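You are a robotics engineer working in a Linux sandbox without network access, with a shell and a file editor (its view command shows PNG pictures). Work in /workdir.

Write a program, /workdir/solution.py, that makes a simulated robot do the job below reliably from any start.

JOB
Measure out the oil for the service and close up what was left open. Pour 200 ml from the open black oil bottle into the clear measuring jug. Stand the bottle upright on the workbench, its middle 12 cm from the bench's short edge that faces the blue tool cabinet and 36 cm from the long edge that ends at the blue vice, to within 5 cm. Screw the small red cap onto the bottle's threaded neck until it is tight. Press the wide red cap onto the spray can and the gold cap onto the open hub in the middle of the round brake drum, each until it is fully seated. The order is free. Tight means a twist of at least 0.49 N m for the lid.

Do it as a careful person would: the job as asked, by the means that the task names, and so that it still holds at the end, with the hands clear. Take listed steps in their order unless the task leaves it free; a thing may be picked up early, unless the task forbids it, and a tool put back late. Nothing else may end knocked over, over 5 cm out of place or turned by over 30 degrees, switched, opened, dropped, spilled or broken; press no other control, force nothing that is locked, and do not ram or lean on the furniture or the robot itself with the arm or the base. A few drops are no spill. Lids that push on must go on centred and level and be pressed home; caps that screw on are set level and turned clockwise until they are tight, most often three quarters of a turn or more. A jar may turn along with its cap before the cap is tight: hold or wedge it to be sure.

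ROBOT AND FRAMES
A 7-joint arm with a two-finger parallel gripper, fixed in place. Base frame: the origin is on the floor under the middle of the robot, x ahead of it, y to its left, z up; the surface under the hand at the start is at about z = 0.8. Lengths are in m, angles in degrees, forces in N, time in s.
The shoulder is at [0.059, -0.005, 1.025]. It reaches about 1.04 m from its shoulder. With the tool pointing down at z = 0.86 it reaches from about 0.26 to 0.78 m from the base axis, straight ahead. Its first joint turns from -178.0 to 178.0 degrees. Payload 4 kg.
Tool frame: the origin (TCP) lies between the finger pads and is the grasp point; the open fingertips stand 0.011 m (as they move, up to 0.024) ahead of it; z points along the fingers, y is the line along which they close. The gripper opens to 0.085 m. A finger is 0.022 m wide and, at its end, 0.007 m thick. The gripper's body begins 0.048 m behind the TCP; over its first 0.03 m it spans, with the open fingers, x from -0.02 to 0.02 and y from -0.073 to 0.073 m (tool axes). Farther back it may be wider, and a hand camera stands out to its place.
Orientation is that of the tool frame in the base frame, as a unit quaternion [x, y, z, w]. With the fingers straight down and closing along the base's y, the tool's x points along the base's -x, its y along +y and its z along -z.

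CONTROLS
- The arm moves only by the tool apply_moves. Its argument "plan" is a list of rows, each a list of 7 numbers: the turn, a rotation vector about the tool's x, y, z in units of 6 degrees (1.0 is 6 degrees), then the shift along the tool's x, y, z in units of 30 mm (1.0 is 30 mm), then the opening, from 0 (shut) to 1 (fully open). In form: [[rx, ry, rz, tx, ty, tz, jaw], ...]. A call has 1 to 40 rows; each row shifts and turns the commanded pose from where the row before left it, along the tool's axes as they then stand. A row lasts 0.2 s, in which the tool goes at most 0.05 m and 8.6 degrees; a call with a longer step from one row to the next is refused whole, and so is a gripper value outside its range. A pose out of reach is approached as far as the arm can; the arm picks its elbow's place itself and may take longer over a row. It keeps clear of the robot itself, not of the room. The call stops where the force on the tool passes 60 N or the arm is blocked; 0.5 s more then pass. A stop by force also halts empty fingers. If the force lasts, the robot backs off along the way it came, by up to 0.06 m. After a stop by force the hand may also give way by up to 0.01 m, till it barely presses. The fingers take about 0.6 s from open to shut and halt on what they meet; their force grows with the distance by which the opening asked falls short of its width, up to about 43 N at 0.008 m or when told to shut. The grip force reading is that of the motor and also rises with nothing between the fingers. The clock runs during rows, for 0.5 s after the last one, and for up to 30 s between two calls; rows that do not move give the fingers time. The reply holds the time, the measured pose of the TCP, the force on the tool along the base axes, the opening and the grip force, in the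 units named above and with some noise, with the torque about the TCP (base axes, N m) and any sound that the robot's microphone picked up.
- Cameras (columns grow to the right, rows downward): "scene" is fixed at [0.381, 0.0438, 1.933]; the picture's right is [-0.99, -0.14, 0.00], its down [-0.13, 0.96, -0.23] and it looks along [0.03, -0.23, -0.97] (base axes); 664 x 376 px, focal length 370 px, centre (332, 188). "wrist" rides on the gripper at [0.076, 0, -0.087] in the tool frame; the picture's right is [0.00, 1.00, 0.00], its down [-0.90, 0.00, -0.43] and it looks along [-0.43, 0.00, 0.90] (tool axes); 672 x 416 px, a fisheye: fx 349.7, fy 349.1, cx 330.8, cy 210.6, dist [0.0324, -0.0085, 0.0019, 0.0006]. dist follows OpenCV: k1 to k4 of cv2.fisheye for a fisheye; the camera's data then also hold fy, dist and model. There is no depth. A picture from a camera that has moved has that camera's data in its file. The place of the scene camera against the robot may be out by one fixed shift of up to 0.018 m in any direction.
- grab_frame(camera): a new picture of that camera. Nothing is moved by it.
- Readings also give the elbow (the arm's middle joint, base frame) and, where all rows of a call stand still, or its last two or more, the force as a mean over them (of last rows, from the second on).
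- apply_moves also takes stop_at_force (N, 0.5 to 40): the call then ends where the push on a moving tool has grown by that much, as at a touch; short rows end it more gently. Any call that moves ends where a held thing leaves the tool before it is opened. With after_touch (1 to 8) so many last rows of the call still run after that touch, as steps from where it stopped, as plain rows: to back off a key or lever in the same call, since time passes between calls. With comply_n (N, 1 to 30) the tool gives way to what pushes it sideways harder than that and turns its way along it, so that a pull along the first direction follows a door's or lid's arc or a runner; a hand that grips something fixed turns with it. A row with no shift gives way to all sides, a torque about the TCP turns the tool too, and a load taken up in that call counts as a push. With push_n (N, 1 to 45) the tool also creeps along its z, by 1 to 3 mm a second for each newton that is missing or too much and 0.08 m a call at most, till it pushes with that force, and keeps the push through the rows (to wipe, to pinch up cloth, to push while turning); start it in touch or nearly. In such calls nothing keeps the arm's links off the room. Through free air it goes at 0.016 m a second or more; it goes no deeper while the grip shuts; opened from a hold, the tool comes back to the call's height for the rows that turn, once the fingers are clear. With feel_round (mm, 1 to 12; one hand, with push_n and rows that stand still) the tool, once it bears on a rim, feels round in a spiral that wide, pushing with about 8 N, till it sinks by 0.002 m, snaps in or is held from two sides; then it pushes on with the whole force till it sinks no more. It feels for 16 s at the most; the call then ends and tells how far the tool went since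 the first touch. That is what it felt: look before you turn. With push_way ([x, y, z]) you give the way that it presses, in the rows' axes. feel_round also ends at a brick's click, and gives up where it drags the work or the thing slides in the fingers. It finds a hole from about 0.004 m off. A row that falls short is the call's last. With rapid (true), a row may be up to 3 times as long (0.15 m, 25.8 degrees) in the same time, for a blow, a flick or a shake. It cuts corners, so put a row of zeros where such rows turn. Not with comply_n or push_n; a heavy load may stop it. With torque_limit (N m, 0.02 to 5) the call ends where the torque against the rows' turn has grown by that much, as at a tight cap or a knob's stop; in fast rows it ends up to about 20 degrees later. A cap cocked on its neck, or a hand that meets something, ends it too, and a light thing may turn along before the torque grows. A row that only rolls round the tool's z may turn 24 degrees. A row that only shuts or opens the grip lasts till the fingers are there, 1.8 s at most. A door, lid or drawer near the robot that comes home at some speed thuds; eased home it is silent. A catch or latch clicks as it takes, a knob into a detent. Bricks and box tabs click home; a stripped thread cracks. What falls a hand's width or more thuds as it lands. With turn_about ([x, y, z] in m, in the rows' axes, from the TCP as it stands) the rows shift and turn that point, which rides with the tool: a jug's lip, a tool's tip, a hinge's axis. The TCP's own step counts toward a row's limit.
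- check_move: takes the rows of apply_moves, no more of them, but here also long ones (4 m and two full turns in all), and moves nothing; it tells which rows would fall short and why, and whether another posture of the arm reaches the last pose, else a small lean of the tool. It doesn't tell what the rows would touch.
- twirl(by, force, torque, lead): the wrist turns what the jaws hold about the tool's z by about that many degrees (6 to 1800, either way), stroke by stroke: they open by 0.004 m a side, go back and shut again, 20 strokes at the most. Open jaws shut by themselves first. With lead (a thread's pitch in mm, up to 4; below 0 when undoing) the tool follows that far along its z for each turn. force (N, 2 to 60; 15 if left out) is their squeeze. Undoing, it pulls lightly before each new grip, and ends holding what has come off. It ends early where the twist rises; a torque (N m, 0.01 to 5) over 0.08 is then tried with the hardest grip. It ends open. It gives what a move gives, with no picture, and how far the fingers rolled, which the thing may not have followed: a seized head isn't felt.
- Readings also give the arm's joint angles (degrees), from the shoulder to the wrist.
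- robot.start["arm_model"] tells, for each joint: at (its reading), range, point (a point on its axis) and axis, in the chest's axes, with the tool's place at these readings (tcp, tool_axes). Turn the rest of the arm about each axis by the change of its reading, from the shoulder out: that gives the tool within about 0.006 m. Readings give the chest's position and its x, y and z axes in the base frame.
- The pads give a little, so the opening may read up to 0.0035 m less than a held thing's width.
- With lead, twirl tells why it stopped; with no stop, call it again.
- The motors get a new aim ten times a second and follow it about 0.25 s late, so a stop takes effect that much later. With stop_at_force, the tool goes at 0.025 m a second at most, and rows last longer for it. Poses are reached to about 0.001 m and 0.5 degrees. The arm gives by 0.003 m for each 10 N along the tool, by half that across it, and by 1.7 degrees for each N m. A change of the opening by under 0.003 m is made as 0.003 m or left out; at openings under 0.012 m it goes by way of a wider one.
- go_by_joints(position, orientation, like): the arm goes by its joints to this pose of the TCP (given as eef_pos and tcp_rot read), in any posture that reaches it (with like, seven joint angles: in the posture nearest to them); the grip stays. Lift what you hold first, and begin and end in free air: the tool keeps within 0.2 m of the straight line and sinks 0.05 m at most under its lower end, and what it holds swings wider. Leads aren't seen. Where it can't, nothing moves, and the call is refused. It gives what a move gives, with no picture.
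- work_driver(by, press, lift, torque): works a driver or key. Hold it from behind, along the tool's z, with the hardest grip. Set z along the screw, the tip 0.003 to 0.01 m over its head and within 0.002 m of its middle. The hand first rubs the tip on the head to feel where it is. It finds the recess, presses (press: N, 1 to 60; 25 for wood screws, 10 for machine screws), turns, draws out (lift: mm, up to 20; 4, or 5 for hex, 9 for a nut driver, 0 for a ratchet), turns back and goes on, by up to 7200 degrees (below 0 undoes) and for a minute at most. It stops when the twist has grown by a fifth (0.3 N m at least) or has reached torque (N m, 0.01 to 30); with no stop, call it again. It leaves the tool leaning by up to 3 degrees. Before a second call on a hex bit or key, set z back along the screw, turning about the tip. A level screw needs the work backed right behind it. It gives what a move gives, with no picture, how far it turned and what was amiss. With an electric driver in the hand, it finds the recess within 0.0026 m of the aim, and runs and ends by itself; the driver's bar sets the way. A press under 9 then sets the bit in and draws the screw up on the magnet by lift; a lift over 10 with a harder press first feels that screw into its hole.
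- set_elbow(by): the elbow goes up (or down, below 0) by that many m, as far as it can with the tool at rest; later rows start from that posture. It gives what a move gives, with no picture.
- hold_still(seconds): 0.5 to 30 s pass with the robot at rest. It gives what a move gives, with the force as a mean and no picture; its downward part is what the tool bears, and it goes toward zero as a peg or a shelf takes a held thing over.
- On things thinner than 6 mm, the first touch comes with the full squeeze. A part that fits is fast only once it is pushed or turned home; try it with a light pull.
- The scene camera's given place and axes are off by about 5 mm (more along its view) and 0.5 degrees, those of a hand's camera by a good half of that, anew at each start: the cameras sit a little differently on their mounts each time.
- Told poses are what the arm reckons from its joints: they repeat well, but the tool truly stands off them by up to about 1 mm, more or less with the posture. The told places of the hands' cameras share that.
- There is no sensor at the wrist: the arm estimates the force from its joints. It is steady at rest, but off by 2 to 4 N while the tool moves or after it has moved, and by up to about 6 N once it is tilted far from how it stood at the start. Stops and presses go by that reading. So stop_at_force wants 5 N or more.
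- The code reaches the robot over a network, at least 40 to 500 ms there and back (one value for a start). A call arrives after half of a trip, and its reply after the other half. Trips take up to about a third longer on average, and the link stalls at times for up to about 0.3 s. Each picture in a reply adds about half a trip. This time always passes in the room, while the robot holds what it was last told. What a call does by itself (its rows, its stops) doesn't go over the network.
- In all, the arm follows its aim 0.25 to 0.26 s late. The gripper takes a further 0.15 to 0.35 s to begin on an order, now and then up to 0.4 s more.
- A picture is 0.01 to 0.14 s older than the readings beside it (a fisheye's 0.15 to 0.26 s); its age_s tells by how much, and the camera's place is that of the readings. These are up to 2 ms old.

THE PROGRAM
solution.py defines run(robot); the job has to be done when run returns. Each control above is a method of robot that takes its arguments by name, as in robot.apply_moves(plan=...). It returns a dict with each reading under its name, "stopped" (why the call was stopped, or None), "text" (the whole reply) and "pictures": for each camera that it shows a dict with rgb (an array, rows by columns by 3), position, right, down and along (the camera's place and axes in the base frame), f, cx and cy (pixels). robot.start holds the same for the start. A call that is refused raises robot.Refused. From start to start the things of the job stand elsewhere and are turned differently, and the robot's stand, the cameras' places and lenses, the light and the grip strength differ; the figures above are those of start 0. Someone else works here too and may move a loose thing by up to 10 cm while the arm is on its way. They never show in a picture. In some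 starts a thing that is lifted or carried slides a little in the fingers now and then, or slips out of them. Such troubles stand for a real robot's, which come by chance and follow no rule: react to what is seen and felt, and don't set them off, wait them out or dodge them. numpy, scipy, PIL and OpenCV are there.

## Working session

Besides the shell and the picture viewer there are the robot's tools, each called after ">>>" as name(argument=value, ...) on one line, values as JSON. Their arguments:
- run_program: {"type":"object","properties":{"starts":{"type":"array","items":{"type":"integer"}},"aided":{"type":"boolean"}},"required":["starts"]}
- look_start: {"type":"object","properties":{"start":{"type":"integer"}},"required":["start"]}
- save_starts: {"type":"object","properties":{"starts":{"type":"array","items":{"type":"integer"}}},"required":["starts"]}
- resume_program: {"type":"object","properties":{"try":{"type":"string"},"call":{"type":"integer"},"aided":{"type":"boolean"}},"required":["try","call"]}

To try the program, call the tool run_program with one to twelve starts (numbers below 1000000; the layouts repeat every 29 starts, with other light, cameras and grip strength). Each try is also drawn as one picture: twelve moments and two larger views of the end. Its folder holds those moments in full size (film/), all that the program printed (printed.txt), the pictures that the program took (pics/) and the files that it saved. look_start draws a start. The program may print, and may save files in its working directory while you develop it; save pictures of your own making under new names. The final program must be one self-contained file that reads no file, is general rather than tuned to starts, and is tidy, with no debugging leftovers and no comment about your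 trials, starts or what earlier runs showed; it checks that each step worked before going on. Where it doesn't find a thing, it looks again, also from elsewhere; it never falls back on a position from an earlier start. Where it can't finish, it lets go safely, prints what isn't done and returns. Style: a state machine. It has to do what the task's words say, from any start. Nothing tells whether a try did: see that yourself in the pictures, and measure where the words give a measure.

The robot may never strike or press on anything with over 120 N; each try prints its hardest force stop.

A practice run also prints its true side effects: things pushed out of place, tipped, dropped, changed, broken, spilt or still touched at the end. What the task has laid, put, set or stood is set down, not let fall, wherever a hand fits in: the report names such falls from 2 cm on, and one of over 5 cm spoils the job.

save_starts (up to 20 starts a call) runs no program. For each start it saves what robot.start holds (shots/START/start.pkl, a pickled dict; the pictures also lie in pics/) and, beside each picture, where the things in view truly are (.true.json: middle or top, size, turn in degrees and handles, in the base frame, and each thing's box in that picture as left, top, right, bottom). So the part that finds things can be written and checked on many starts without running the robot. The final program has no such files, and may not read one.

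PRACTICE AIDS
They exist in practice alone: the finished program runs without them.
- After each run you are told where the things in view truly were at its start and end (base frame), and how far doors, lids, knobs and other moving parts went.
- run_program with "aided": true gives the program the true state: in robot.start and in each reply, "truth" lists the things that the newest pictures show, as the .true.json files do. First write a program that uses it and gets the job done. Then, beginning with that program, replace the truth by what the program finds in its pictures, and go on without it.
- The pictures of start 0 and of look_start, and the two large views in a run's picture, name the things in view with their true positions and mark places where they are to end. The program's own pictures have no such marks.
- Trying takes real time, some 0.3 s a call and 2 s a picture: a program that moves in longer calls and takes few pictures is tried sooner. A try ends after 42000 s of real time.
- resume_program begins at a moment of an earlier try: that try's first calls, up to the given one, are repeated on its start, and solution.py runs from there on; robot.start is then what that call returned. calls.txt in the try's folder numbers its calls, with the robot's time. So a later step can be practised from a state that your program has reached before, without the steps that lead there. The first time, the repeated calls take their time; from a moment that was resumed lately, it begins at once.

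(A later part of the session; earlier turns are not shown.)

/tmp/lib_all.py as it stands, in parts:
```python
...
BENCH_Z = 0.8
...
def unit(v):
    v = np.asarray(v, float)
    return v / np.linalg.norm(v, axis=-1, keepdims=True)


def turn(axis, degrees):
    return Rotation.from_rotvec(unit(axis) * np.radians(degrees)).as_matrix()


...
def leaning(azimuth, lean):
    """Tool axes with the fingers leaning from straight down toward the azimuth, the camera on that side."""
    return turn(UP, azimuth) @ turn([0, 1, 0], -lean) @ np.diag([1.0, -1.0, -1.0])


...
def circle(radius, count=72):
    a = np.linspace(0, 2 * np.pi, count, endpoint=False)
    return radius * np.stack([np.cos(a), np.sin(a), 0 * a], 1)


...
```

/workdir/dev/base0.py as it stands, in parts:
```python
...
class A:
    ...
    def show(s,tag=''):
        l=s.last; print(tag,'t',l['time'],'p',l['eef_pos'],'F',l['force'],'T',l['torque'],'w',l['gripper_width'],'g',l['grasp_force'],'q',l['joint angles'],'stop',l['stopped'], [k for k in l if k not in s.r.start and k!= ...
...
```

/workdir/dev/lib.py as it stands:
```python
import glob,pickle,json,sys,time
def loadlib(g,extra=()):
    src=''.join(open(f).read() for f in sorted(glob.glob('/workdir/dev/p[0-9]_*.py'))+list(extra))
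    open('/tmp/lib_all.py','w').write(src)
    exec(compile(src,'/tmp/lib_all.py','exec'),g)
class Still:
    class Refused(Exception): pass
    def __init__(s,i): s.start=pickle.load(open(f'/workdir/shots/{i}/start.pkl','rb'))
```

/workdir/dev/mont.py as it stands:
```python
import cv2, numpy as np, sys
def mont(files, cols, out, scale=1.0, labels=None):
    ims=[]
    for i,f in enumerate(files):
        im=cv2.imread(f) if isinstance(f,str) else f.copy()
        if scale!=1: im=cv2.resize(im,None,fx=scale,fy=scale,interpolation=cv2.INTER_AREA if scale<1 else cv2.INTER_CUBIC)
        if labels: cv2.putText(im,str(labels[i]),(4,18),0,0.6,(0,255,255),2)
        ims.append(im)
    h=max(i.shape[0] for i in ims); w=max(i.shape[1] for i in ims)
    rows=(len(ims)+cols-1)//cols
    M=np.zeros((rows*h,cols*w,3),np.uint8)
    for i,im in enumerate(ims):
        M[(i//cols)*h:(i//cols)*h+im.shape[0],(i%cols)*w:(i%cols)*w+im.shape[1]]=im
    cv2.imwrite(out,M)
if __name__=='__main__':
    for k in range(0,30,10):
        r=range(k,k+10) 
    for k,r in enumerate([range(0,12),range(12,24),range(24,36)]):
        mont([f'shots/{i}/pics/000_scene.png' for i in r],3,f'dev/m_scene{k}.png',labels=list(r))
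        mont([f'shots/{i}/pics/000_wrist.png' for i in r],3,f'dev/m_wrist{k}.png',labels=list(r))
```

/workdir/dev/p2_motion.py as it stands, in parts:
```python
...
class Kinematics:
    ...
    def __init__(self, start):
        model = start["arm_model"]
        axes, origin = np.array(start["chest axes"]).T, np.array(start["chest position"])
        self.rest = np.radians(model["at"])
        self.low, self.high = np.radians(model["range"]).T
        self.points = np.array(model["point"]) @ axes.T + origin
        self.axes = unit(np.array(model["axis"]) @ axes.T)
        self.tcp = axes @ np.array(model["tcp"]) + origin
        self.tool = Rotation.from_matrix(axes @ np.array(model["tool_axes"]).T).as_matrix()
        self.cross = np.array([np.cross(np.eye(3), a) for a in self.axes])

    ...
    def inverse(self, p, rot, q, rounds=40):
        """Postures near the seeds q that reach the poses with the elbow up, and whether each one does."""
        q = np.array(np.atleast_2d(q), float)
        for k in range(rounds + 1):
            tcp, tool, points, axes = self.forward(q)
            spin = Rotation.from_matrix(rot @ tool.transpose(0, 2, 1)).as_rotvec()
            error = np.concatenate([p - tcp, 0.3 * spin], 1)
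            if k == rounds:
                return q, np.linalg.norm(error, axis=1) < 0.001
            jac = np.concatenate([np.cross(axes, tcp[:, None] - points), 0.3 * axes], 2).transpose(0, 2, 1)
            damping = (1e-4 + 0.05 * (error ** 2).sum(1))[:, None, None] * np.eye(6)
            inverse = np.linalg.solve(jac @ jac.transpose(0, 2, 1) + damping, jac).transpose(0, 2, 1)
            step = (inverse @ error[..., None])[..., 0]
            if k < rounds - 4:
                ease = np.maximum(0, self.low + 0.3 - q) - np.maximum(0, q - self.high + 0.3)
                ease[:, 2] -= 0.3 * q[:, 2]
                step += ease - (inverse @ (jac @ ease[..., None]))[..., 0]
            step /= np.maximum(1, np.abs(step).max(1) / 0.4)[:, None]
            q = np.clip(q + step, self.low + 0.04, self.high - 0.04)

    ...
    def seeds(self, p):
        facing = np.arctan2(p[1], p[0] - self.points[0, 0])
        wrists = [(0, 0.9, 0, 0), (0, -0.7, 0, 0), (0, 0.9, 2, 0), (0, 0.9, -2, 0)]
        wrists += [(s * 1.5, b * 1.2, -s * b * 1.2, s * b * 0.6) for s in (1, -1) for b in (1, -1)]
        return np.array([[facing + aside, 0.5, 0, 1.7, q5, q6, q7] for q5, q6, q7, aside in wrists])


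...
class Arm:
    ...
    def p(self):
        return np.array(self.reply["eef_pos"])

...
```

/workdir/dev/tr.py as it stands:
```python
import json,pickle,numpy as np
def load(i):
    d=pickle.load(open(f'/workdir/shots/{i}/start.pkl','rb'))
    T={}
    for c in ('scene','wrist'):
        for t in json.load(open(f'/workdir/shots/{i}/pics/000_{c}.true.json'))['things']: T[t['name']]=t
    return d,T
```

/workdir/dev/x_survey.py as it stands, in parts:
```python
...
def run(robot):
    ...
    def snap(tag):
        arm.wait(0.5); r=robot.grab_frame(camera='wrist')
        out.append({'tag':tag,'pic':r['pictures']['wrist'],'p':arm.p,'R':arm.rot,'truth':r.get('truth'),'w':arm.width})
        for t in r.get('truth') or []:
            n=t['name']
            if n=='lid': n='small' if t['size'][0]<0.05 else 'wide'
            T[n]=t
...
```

View /workdir/dev/v.png

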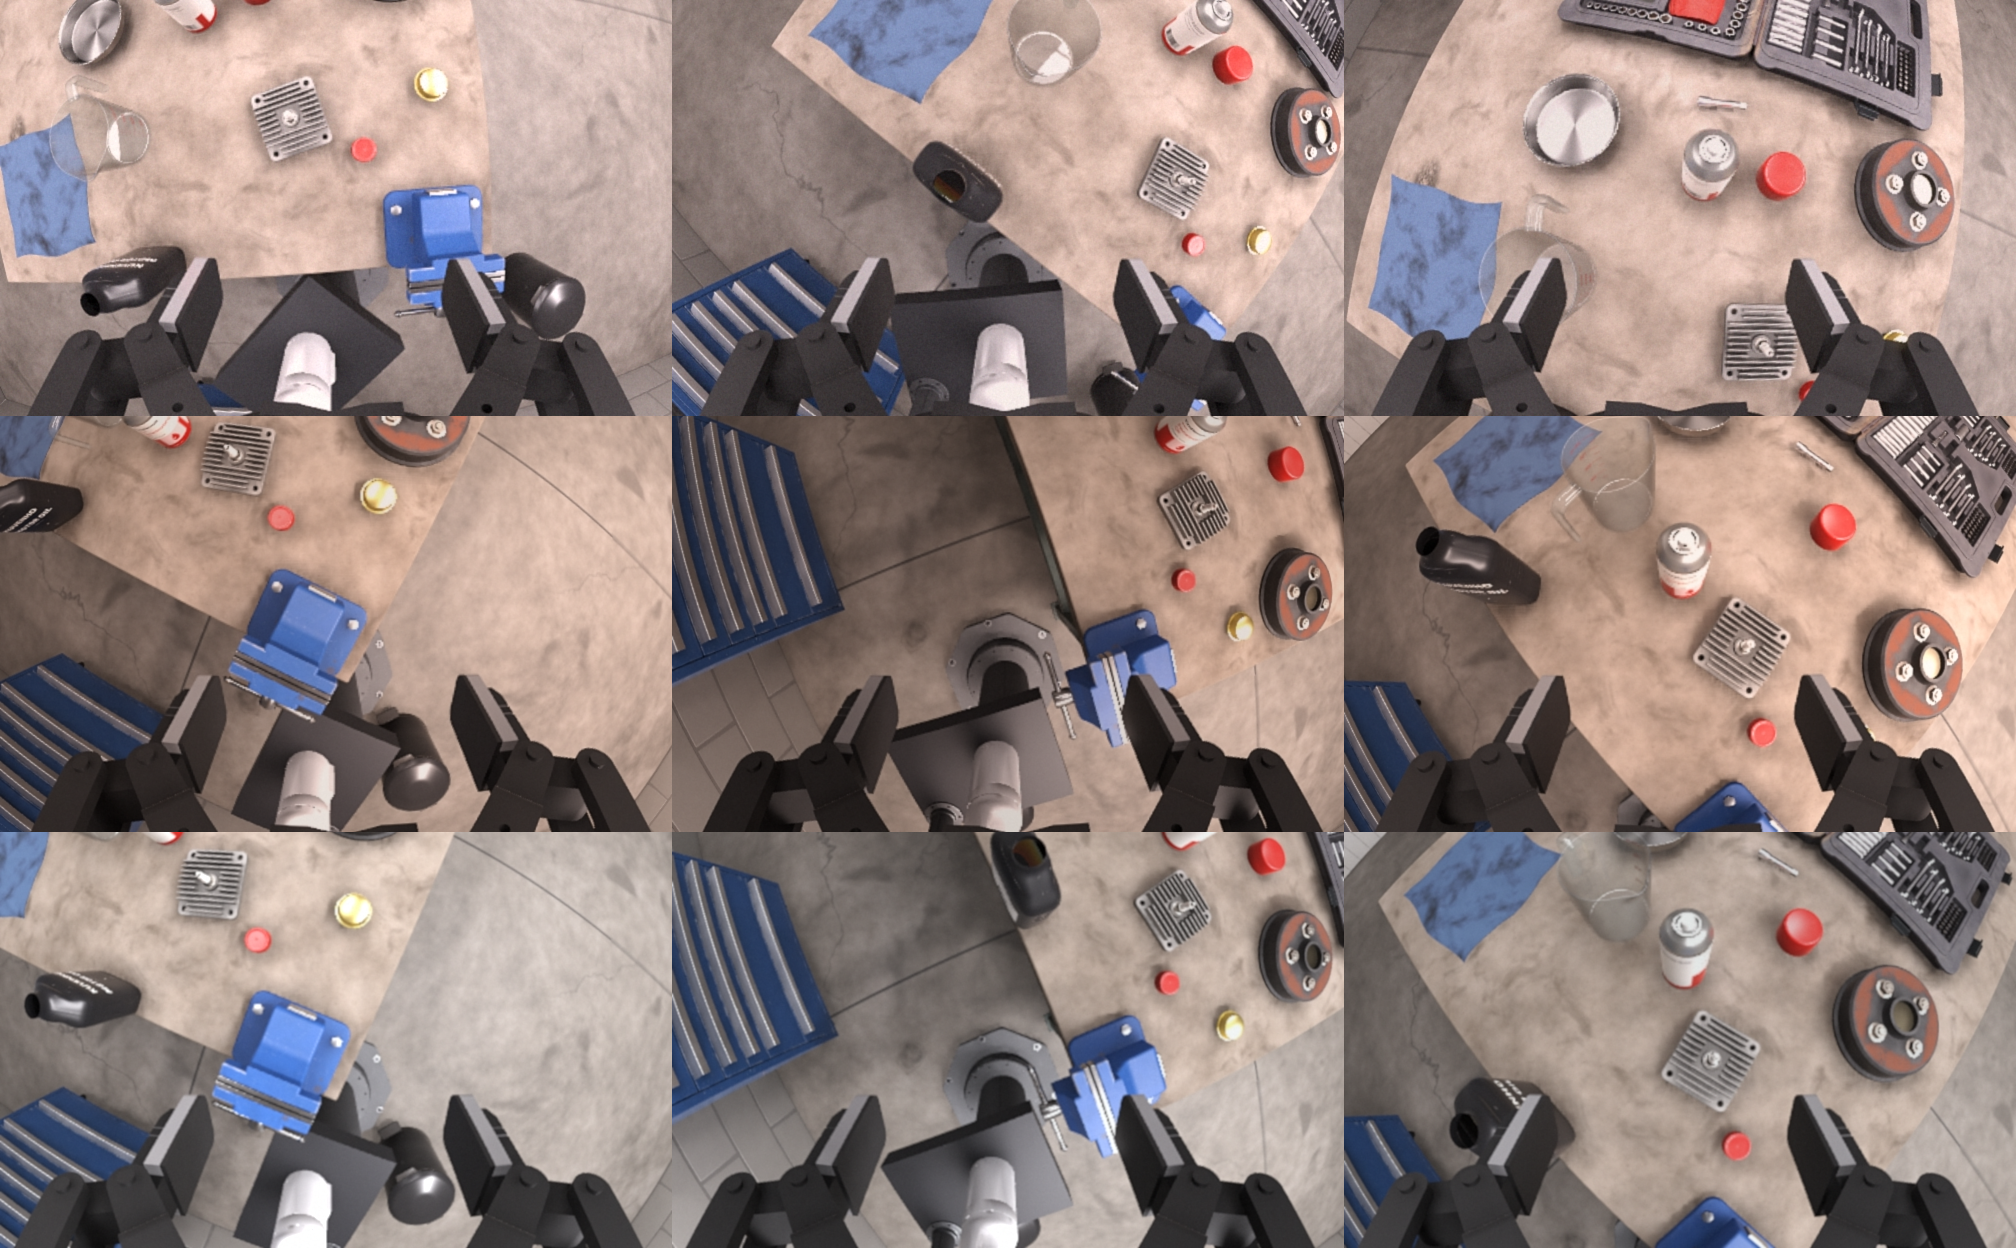

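```bash
cd /workdir/dev && python3 - <<'E'
from tr import *
from scipy.spatial.transform import Rotation as Rot
X=[]
for i in range(40):
    d,T=load(i); R=Rot.from_quat(d['tcp_rot']).as_matrix(); w=d['pictures']['wrist']; X.append([*(R.T@(w['position']-d['eef_pos'])),*(R.T@w['along'])])
print(np.round(np.mean(X,0),5),np.round(np.std(X,0),5))
s=open('p2_motion.py').read()
s=s.replace('''        """Postures near the seeds q that reach the poses with the elbow up, and whether each one does."""
        q = np.array(np.atleast_2d(q), float)
''','''        """Postures that reach the poses with the elbow swung as in the seeds q, and whether each one does."""
        q = np.array(np.atleast_2d(q), float)
        swing = q[:, 2].copy()
''').replace("ease[:, 2] -= 0.3 * q[:, 2]","ease[:, 2] += 0.3 * (swing - q[:, 2])")
s=s.replace('''        return np.array([[facing + aside, 0.5, 0, 1.7, q5, q6, q7] for q5, q6, q7, aside in wrists])''',
'''        return np.array([[facing + aside + 0.7 * q3, 0.5, q3, 1.7, q5, q6, q7]
                         for q5, q6, q7, aside in wrists for q3 in (0, 0.7, -0.7)])''')
open('p2_motion.py','w').write(s)
E
cat > p3_view.py <<'E'
# ------------------------------------------------------------------------------------------------------ vision

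CAMERA_AT = np.array([0.0761, 0.0, -0.0865])
CAMERA_SLANT = 25.5
CAMERA_AXES = np.array([[0.0, 1, 0], [-1, 0, 0], [0, 0, 1]]) @ turn([0, 1, 0], CAMERA_SLANT)


def camera_pose(place, azimuth, lean):
    """The tool's pose that puts the hand's camera at a place, looking down and by lean toward the azimuth."""
    rot = leaning(azimuth, lean + CAMERA_SLANT)
    return place - rot @ CAMERA_AT, rot


def fingertip(width):
    """How far the fingertips stand ahead of the TCP at this opening."""
    return 0.0247 - 0.057 * (1 - np.sqrt(1 - ((width / 2 - 0.0053) / 0.057) ** 2))


def sample(image, uv):
    """The picture's values at these pixels (an array of any shape by 2)."""
    flat = np.nan_to_num(uv).astype(np.float32).reshape(-1, uv.shape[-2], 2)
    values = cv2.remap(image, flat, None, cv2.INTER_LINEAR, borderMode=cv2.BORDER_CONSTANT)
    return values.reshape(uv.shape[:-1] + image.shape[2:])


def ramp(value, low, high):
    return np.clip((value - low) / (high - low), 0, 1)


class Grid:
    """A square map of the bench's plane: rows follow y, columns follow x."""

    def __init__(self, centre, half, cell):
        count = int(round(half / cell))
        self.cell, self.size = cell, 2 * count + 1
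        self.corner = np.asarray(centre[:2], float) - count * cell

    def points(self, height):
        y, x = np.mgrid[:self.size, :self.size] * self.cell
        return np.stack([x + self.corner[0], y + self.corner[1], np.full(x.shape, BENCH_Z + height)], -1)

    def read(self, values, xy):
        index = (xy - self.corner) / self.cell
        return ndimage.map_coordinates(values, [index[..., 1], index[..., 0]], order=1, mode="nearest")

    def peak(self, values):
        row, column = np.unravel_index(np.argmax(values), values.shape)
        return self.corner + self.cell * np.array([column, row]), float(values[row, column])


class Lens:
    """The hand camera's fisheye model, in the camera's axes."""

    def __init__(self, picture):
        self.focal = np.array([picture["f"], picture["fy"]])
        self.centre = np.array([picture["cx"], picture["cy"]])
        self.bend = np.array([*picture["dist"][::-1], 1.0])
        self.shape = picture["rgb"].shape[:2]

    def pixel(self, points):
        off = np.hypot(points[..., 0], points[..., 1]) + 1e-12
        angle = np.arctan2(off, points[..., 2])
        return points[..., :2] * (angle * np.polyval(self.bend, angle ** 2) / off)[..., None] * self.focal + self.centre

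    def ray(self, pixels):
        flat = (np.asarray(pixels, float) - self.centre) / self.focal
        angle = bent = np.linalg.norm(flat, axis=-1, keepdims=True) + 1e-12
        for _ in range(6):
            angle = bent / np.polyval(self.bend, angle ** 2)
        return np.concatenate([flat * np.sin(angle) / bent, np.cos(angle)], -1)


def pad_outline():
    """Points on the edges of the open finger pads that stand against the background, and their directions."""
    share = np.linspace(0.2, 0.8, 14)[:, None]
    points, ways = [], []
    for side in (1, -1):
        corners = np.array([[0.011, 0.0495, 0.011], [0.011, 0.0426, 0.011], [-0.011, 0.0426, 0.011],
                            [-0.011, 0.0426, -0.026]]) * [1, side, 1]
        for a, b in zip(corners, corners[1:]):
            points.append(a + share * (b - a))
            ways.append(np.tile(side * unit(b - a), (len(share), 1)))
    return np.concatenate(points), np.concatenate(ways)


def mount_shift(lens, pictures):
    """How far the camera sits off its stated place (camera axes), from where the open fingers show."""
    grey = np.mean([picture["rgb"].mean(2) for picture in pictures], 0).astype(np.float32)
    grey = cv2.GaussianBlur(grey, (0, 0), 0.7)
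    points, ways = pad_outline()
    points, ways = (points - CAMERA_AT) @ CAMERA_AXES.T, ways @ CAMERA_AXES.T
    outward = unit(lens.pixel(points + 1e-4 * ways) - lens.pixel(points)) @ np.array([[0, 1], [-1, 0]])

    def contrast(shifts, span):
        uv = lens.pixel(points - shifts[:, None])
        return (sample(grey, uv + span * outward) - sample(grey, uv - span * outward)).mean(1)

    best = np.zeros(3)
    for step, span in ((0.0006, 1.5), (0.00015, 1.0), (0.00004, 1.0)):
        shifts = best + step * np.mgrid[-12:13, -12:13, -12:13].reshape(3, -1).T
        best = shifts[np.argmax(contrast(shifts, span))]
    return best


E
python3 - <<'E'
from lib import *; loadlib(globals())
from mont import mont
print(CAMERA_AXES)
ims=[]
for f in sorted(glob.glob('../runs/0*/data.pkl')):
    D=pickle.load(open(f,'rb')); P=[d['pic'] for d in D]; L=Lens(P[0]); t=time.time()
    s=mount_shift(L,P); print(f,np.round(s*1000,2),np.round(mount_shift(L,P[:2])*1000-s*1000,2),np.round(mount_shift(L,P[2:])*1000-s*1000,2),round(time.time()-t,2))
    if len(ims)<4:
        im=np.mean([p['rgb'] for p in P],0).astype(np.uint8)[...,::-1]
        uv=L.pixel((pad_outline()[0]-CAMERA_AT)@CAMERA_AXES.T-s)
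        for x0 in (150,420):
            z=cv2.resize(im[245:395,x0:x0+90].copy(),None,fx=5,fy=5,interpolation=cv2.INTER_CUBIC)
            for u in uv: cv2.circle(z,(int((u[0]-x0+.5)*5),int((u[1]-245+.5)*5)),1,(0,255,0),-1)
            ims.append(z)
mont(ims,4,'v.png')
E
```

```text
[ 7.6230e-02 -1.0000e-05 -8.6280e-02 -4.2999e-01  1.6000e-04  9.0285e-01] [0.0004  0.00021 0.00065 0.00072 0.0011  0.00035]
[[ 0.          1.          0.        ]
 [-0.90258528  0.         -0.4305111 ]
 [-0.4305111   0.          0.90258528]]
../runs/008_start0/data.pkl [-0.3   1.54 -6.07] [0. 0. 0.] [ 0. -0.  0.] 0.68
../runs/010_start1/data.pkl [-2.85  1.65 -2.85] [ 0.    0.12 -0.04] [0. 0. 0.] 0.67
../runs/010_start15/data.pkl [ 2.59  0.04 -4.61] [ 0.    0.23 -0.04] [ 0.   -0.04  0.11] 0.57
../runs/010_start17/data.pkl [1.09 0.87 0.79] [0. 0. 0.] [ 0.   -0.01  0.  ] 0.59
../runs/010_start2/data.pkl [-2.21  3.64 -0.23] [ 0.04  0.16 -0.08] [0.04 0.04 0.04] 0.53
../runs/010_start21/data.pkl [ 0.15 -0.15  4.46] [ 0.    0.15 -0.03] [0. 0. 0.] 0.5
../runs/010_start23/data.pkl [ 1.09 -1.57 -6.86] [ 0.04  0.26 -0.08] [-0.04 -0.04  0.04] 0.56
../runs/010_start6/data.pkl [ 3.41 -0.04 -6.04] [0.04 0.19 0.  ] [ 0.   -0.07  0.04] 0.57
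../runs/010_start8/data.pkl [2.47 0.71 5.81] [0. 0. 0.] [0.04 0.08 0.08] 0.51
```

View /workdir/dev/v.png

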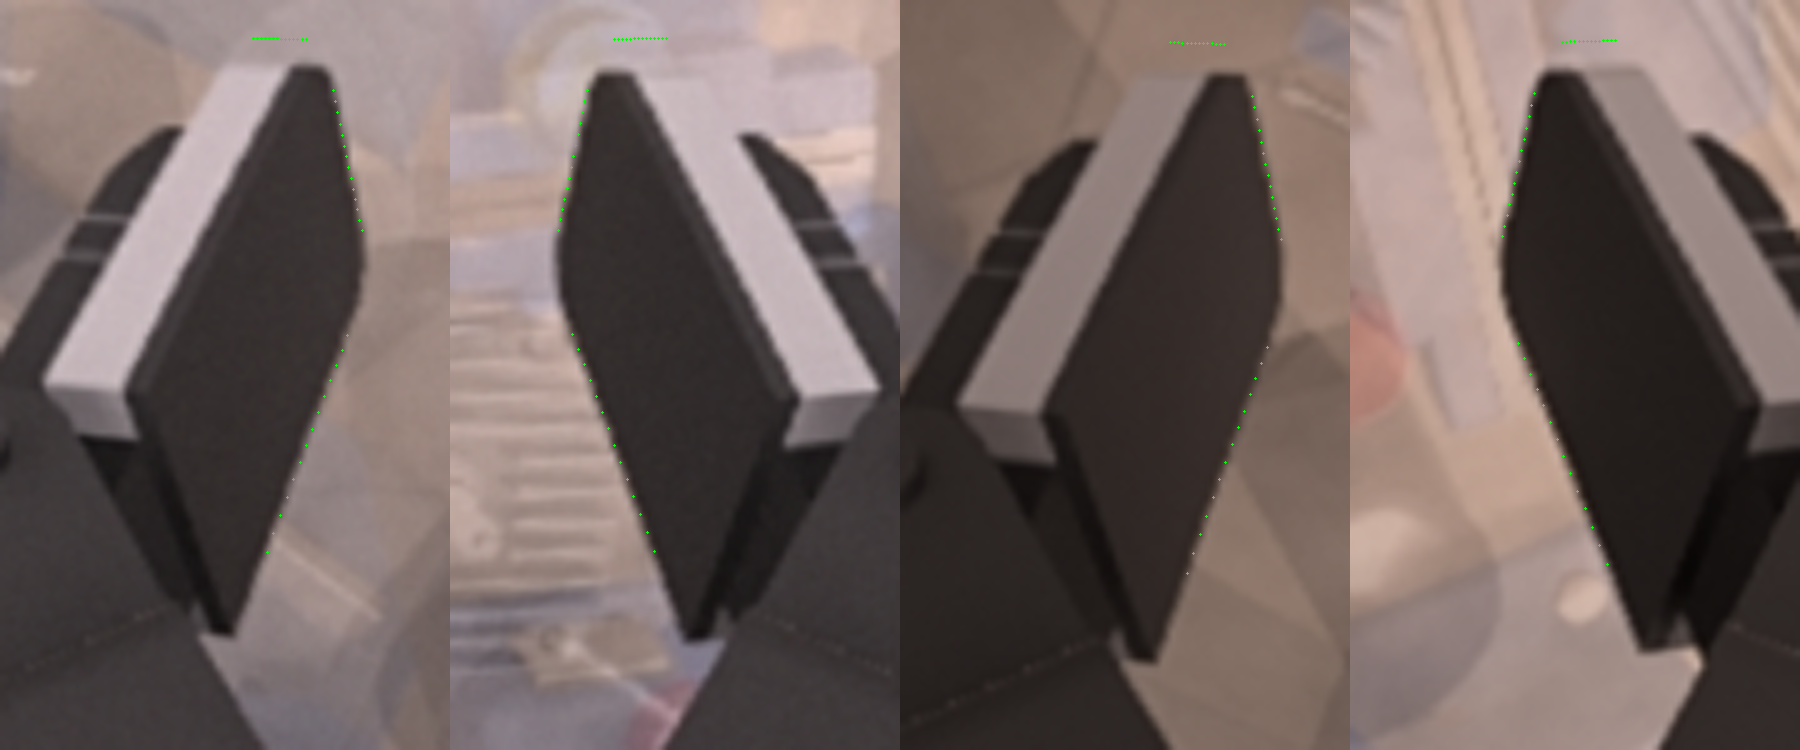

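```bash
cd /workdir; ls; ls dev runs; cat dev/build.sh; wc -l dev/*.py
```

```text
__pycache__
dev
pics
runs
shots
solution.py
start0
dev:
base0.py
build.sh
cam0.py
exp1.py
exp2.py
exp3.py
exp4.py
kin0.py
lib.py
m_scene0.png
m_scene1.png
m_scene2.png
m_wrist0.png
m_wrist1.png
m_wrist2.png
mont.py
p1_geometry.py
p2_motion.py
p3_view.py
pk.py
tr.py
v.png
v2.png
x_survey.py
x_t.py

runs:
002_start1
004_start4
005_start4
006_start4
007_start4
008_start0
008_start8
009_start8
010_start1
010_start11
010_start15
010_start17
010_start2
010_start21
010_start23
010_start26
010_start6
010_start8
#!/bin/bash
# usage: build.sh [extra files]  -> /workdir/solution.py
cd /workdir/dev && cat p[0-9]_*.py "$@" > ../solution.py && python3 -m py_compile ../solution.py
   57 dev/base0.py
   27 dev/cam0.py
   17 dev/exp1.py
   32 dev/exp2.py
   56 dev/exp3.py
   44 dev/exp4.py
   37 dev/kin0.py
    8 dev/lib.py
   20 dev/mont.py
   64 dev/p1_geometry.py
  292 dev/p2_motion.py
  104 dev/p3_view.py
    7 dev/pk.py
    7 dev/tr.py
   18 dev/x_survey.py
   11 dev/x_t.py
  801 total
```

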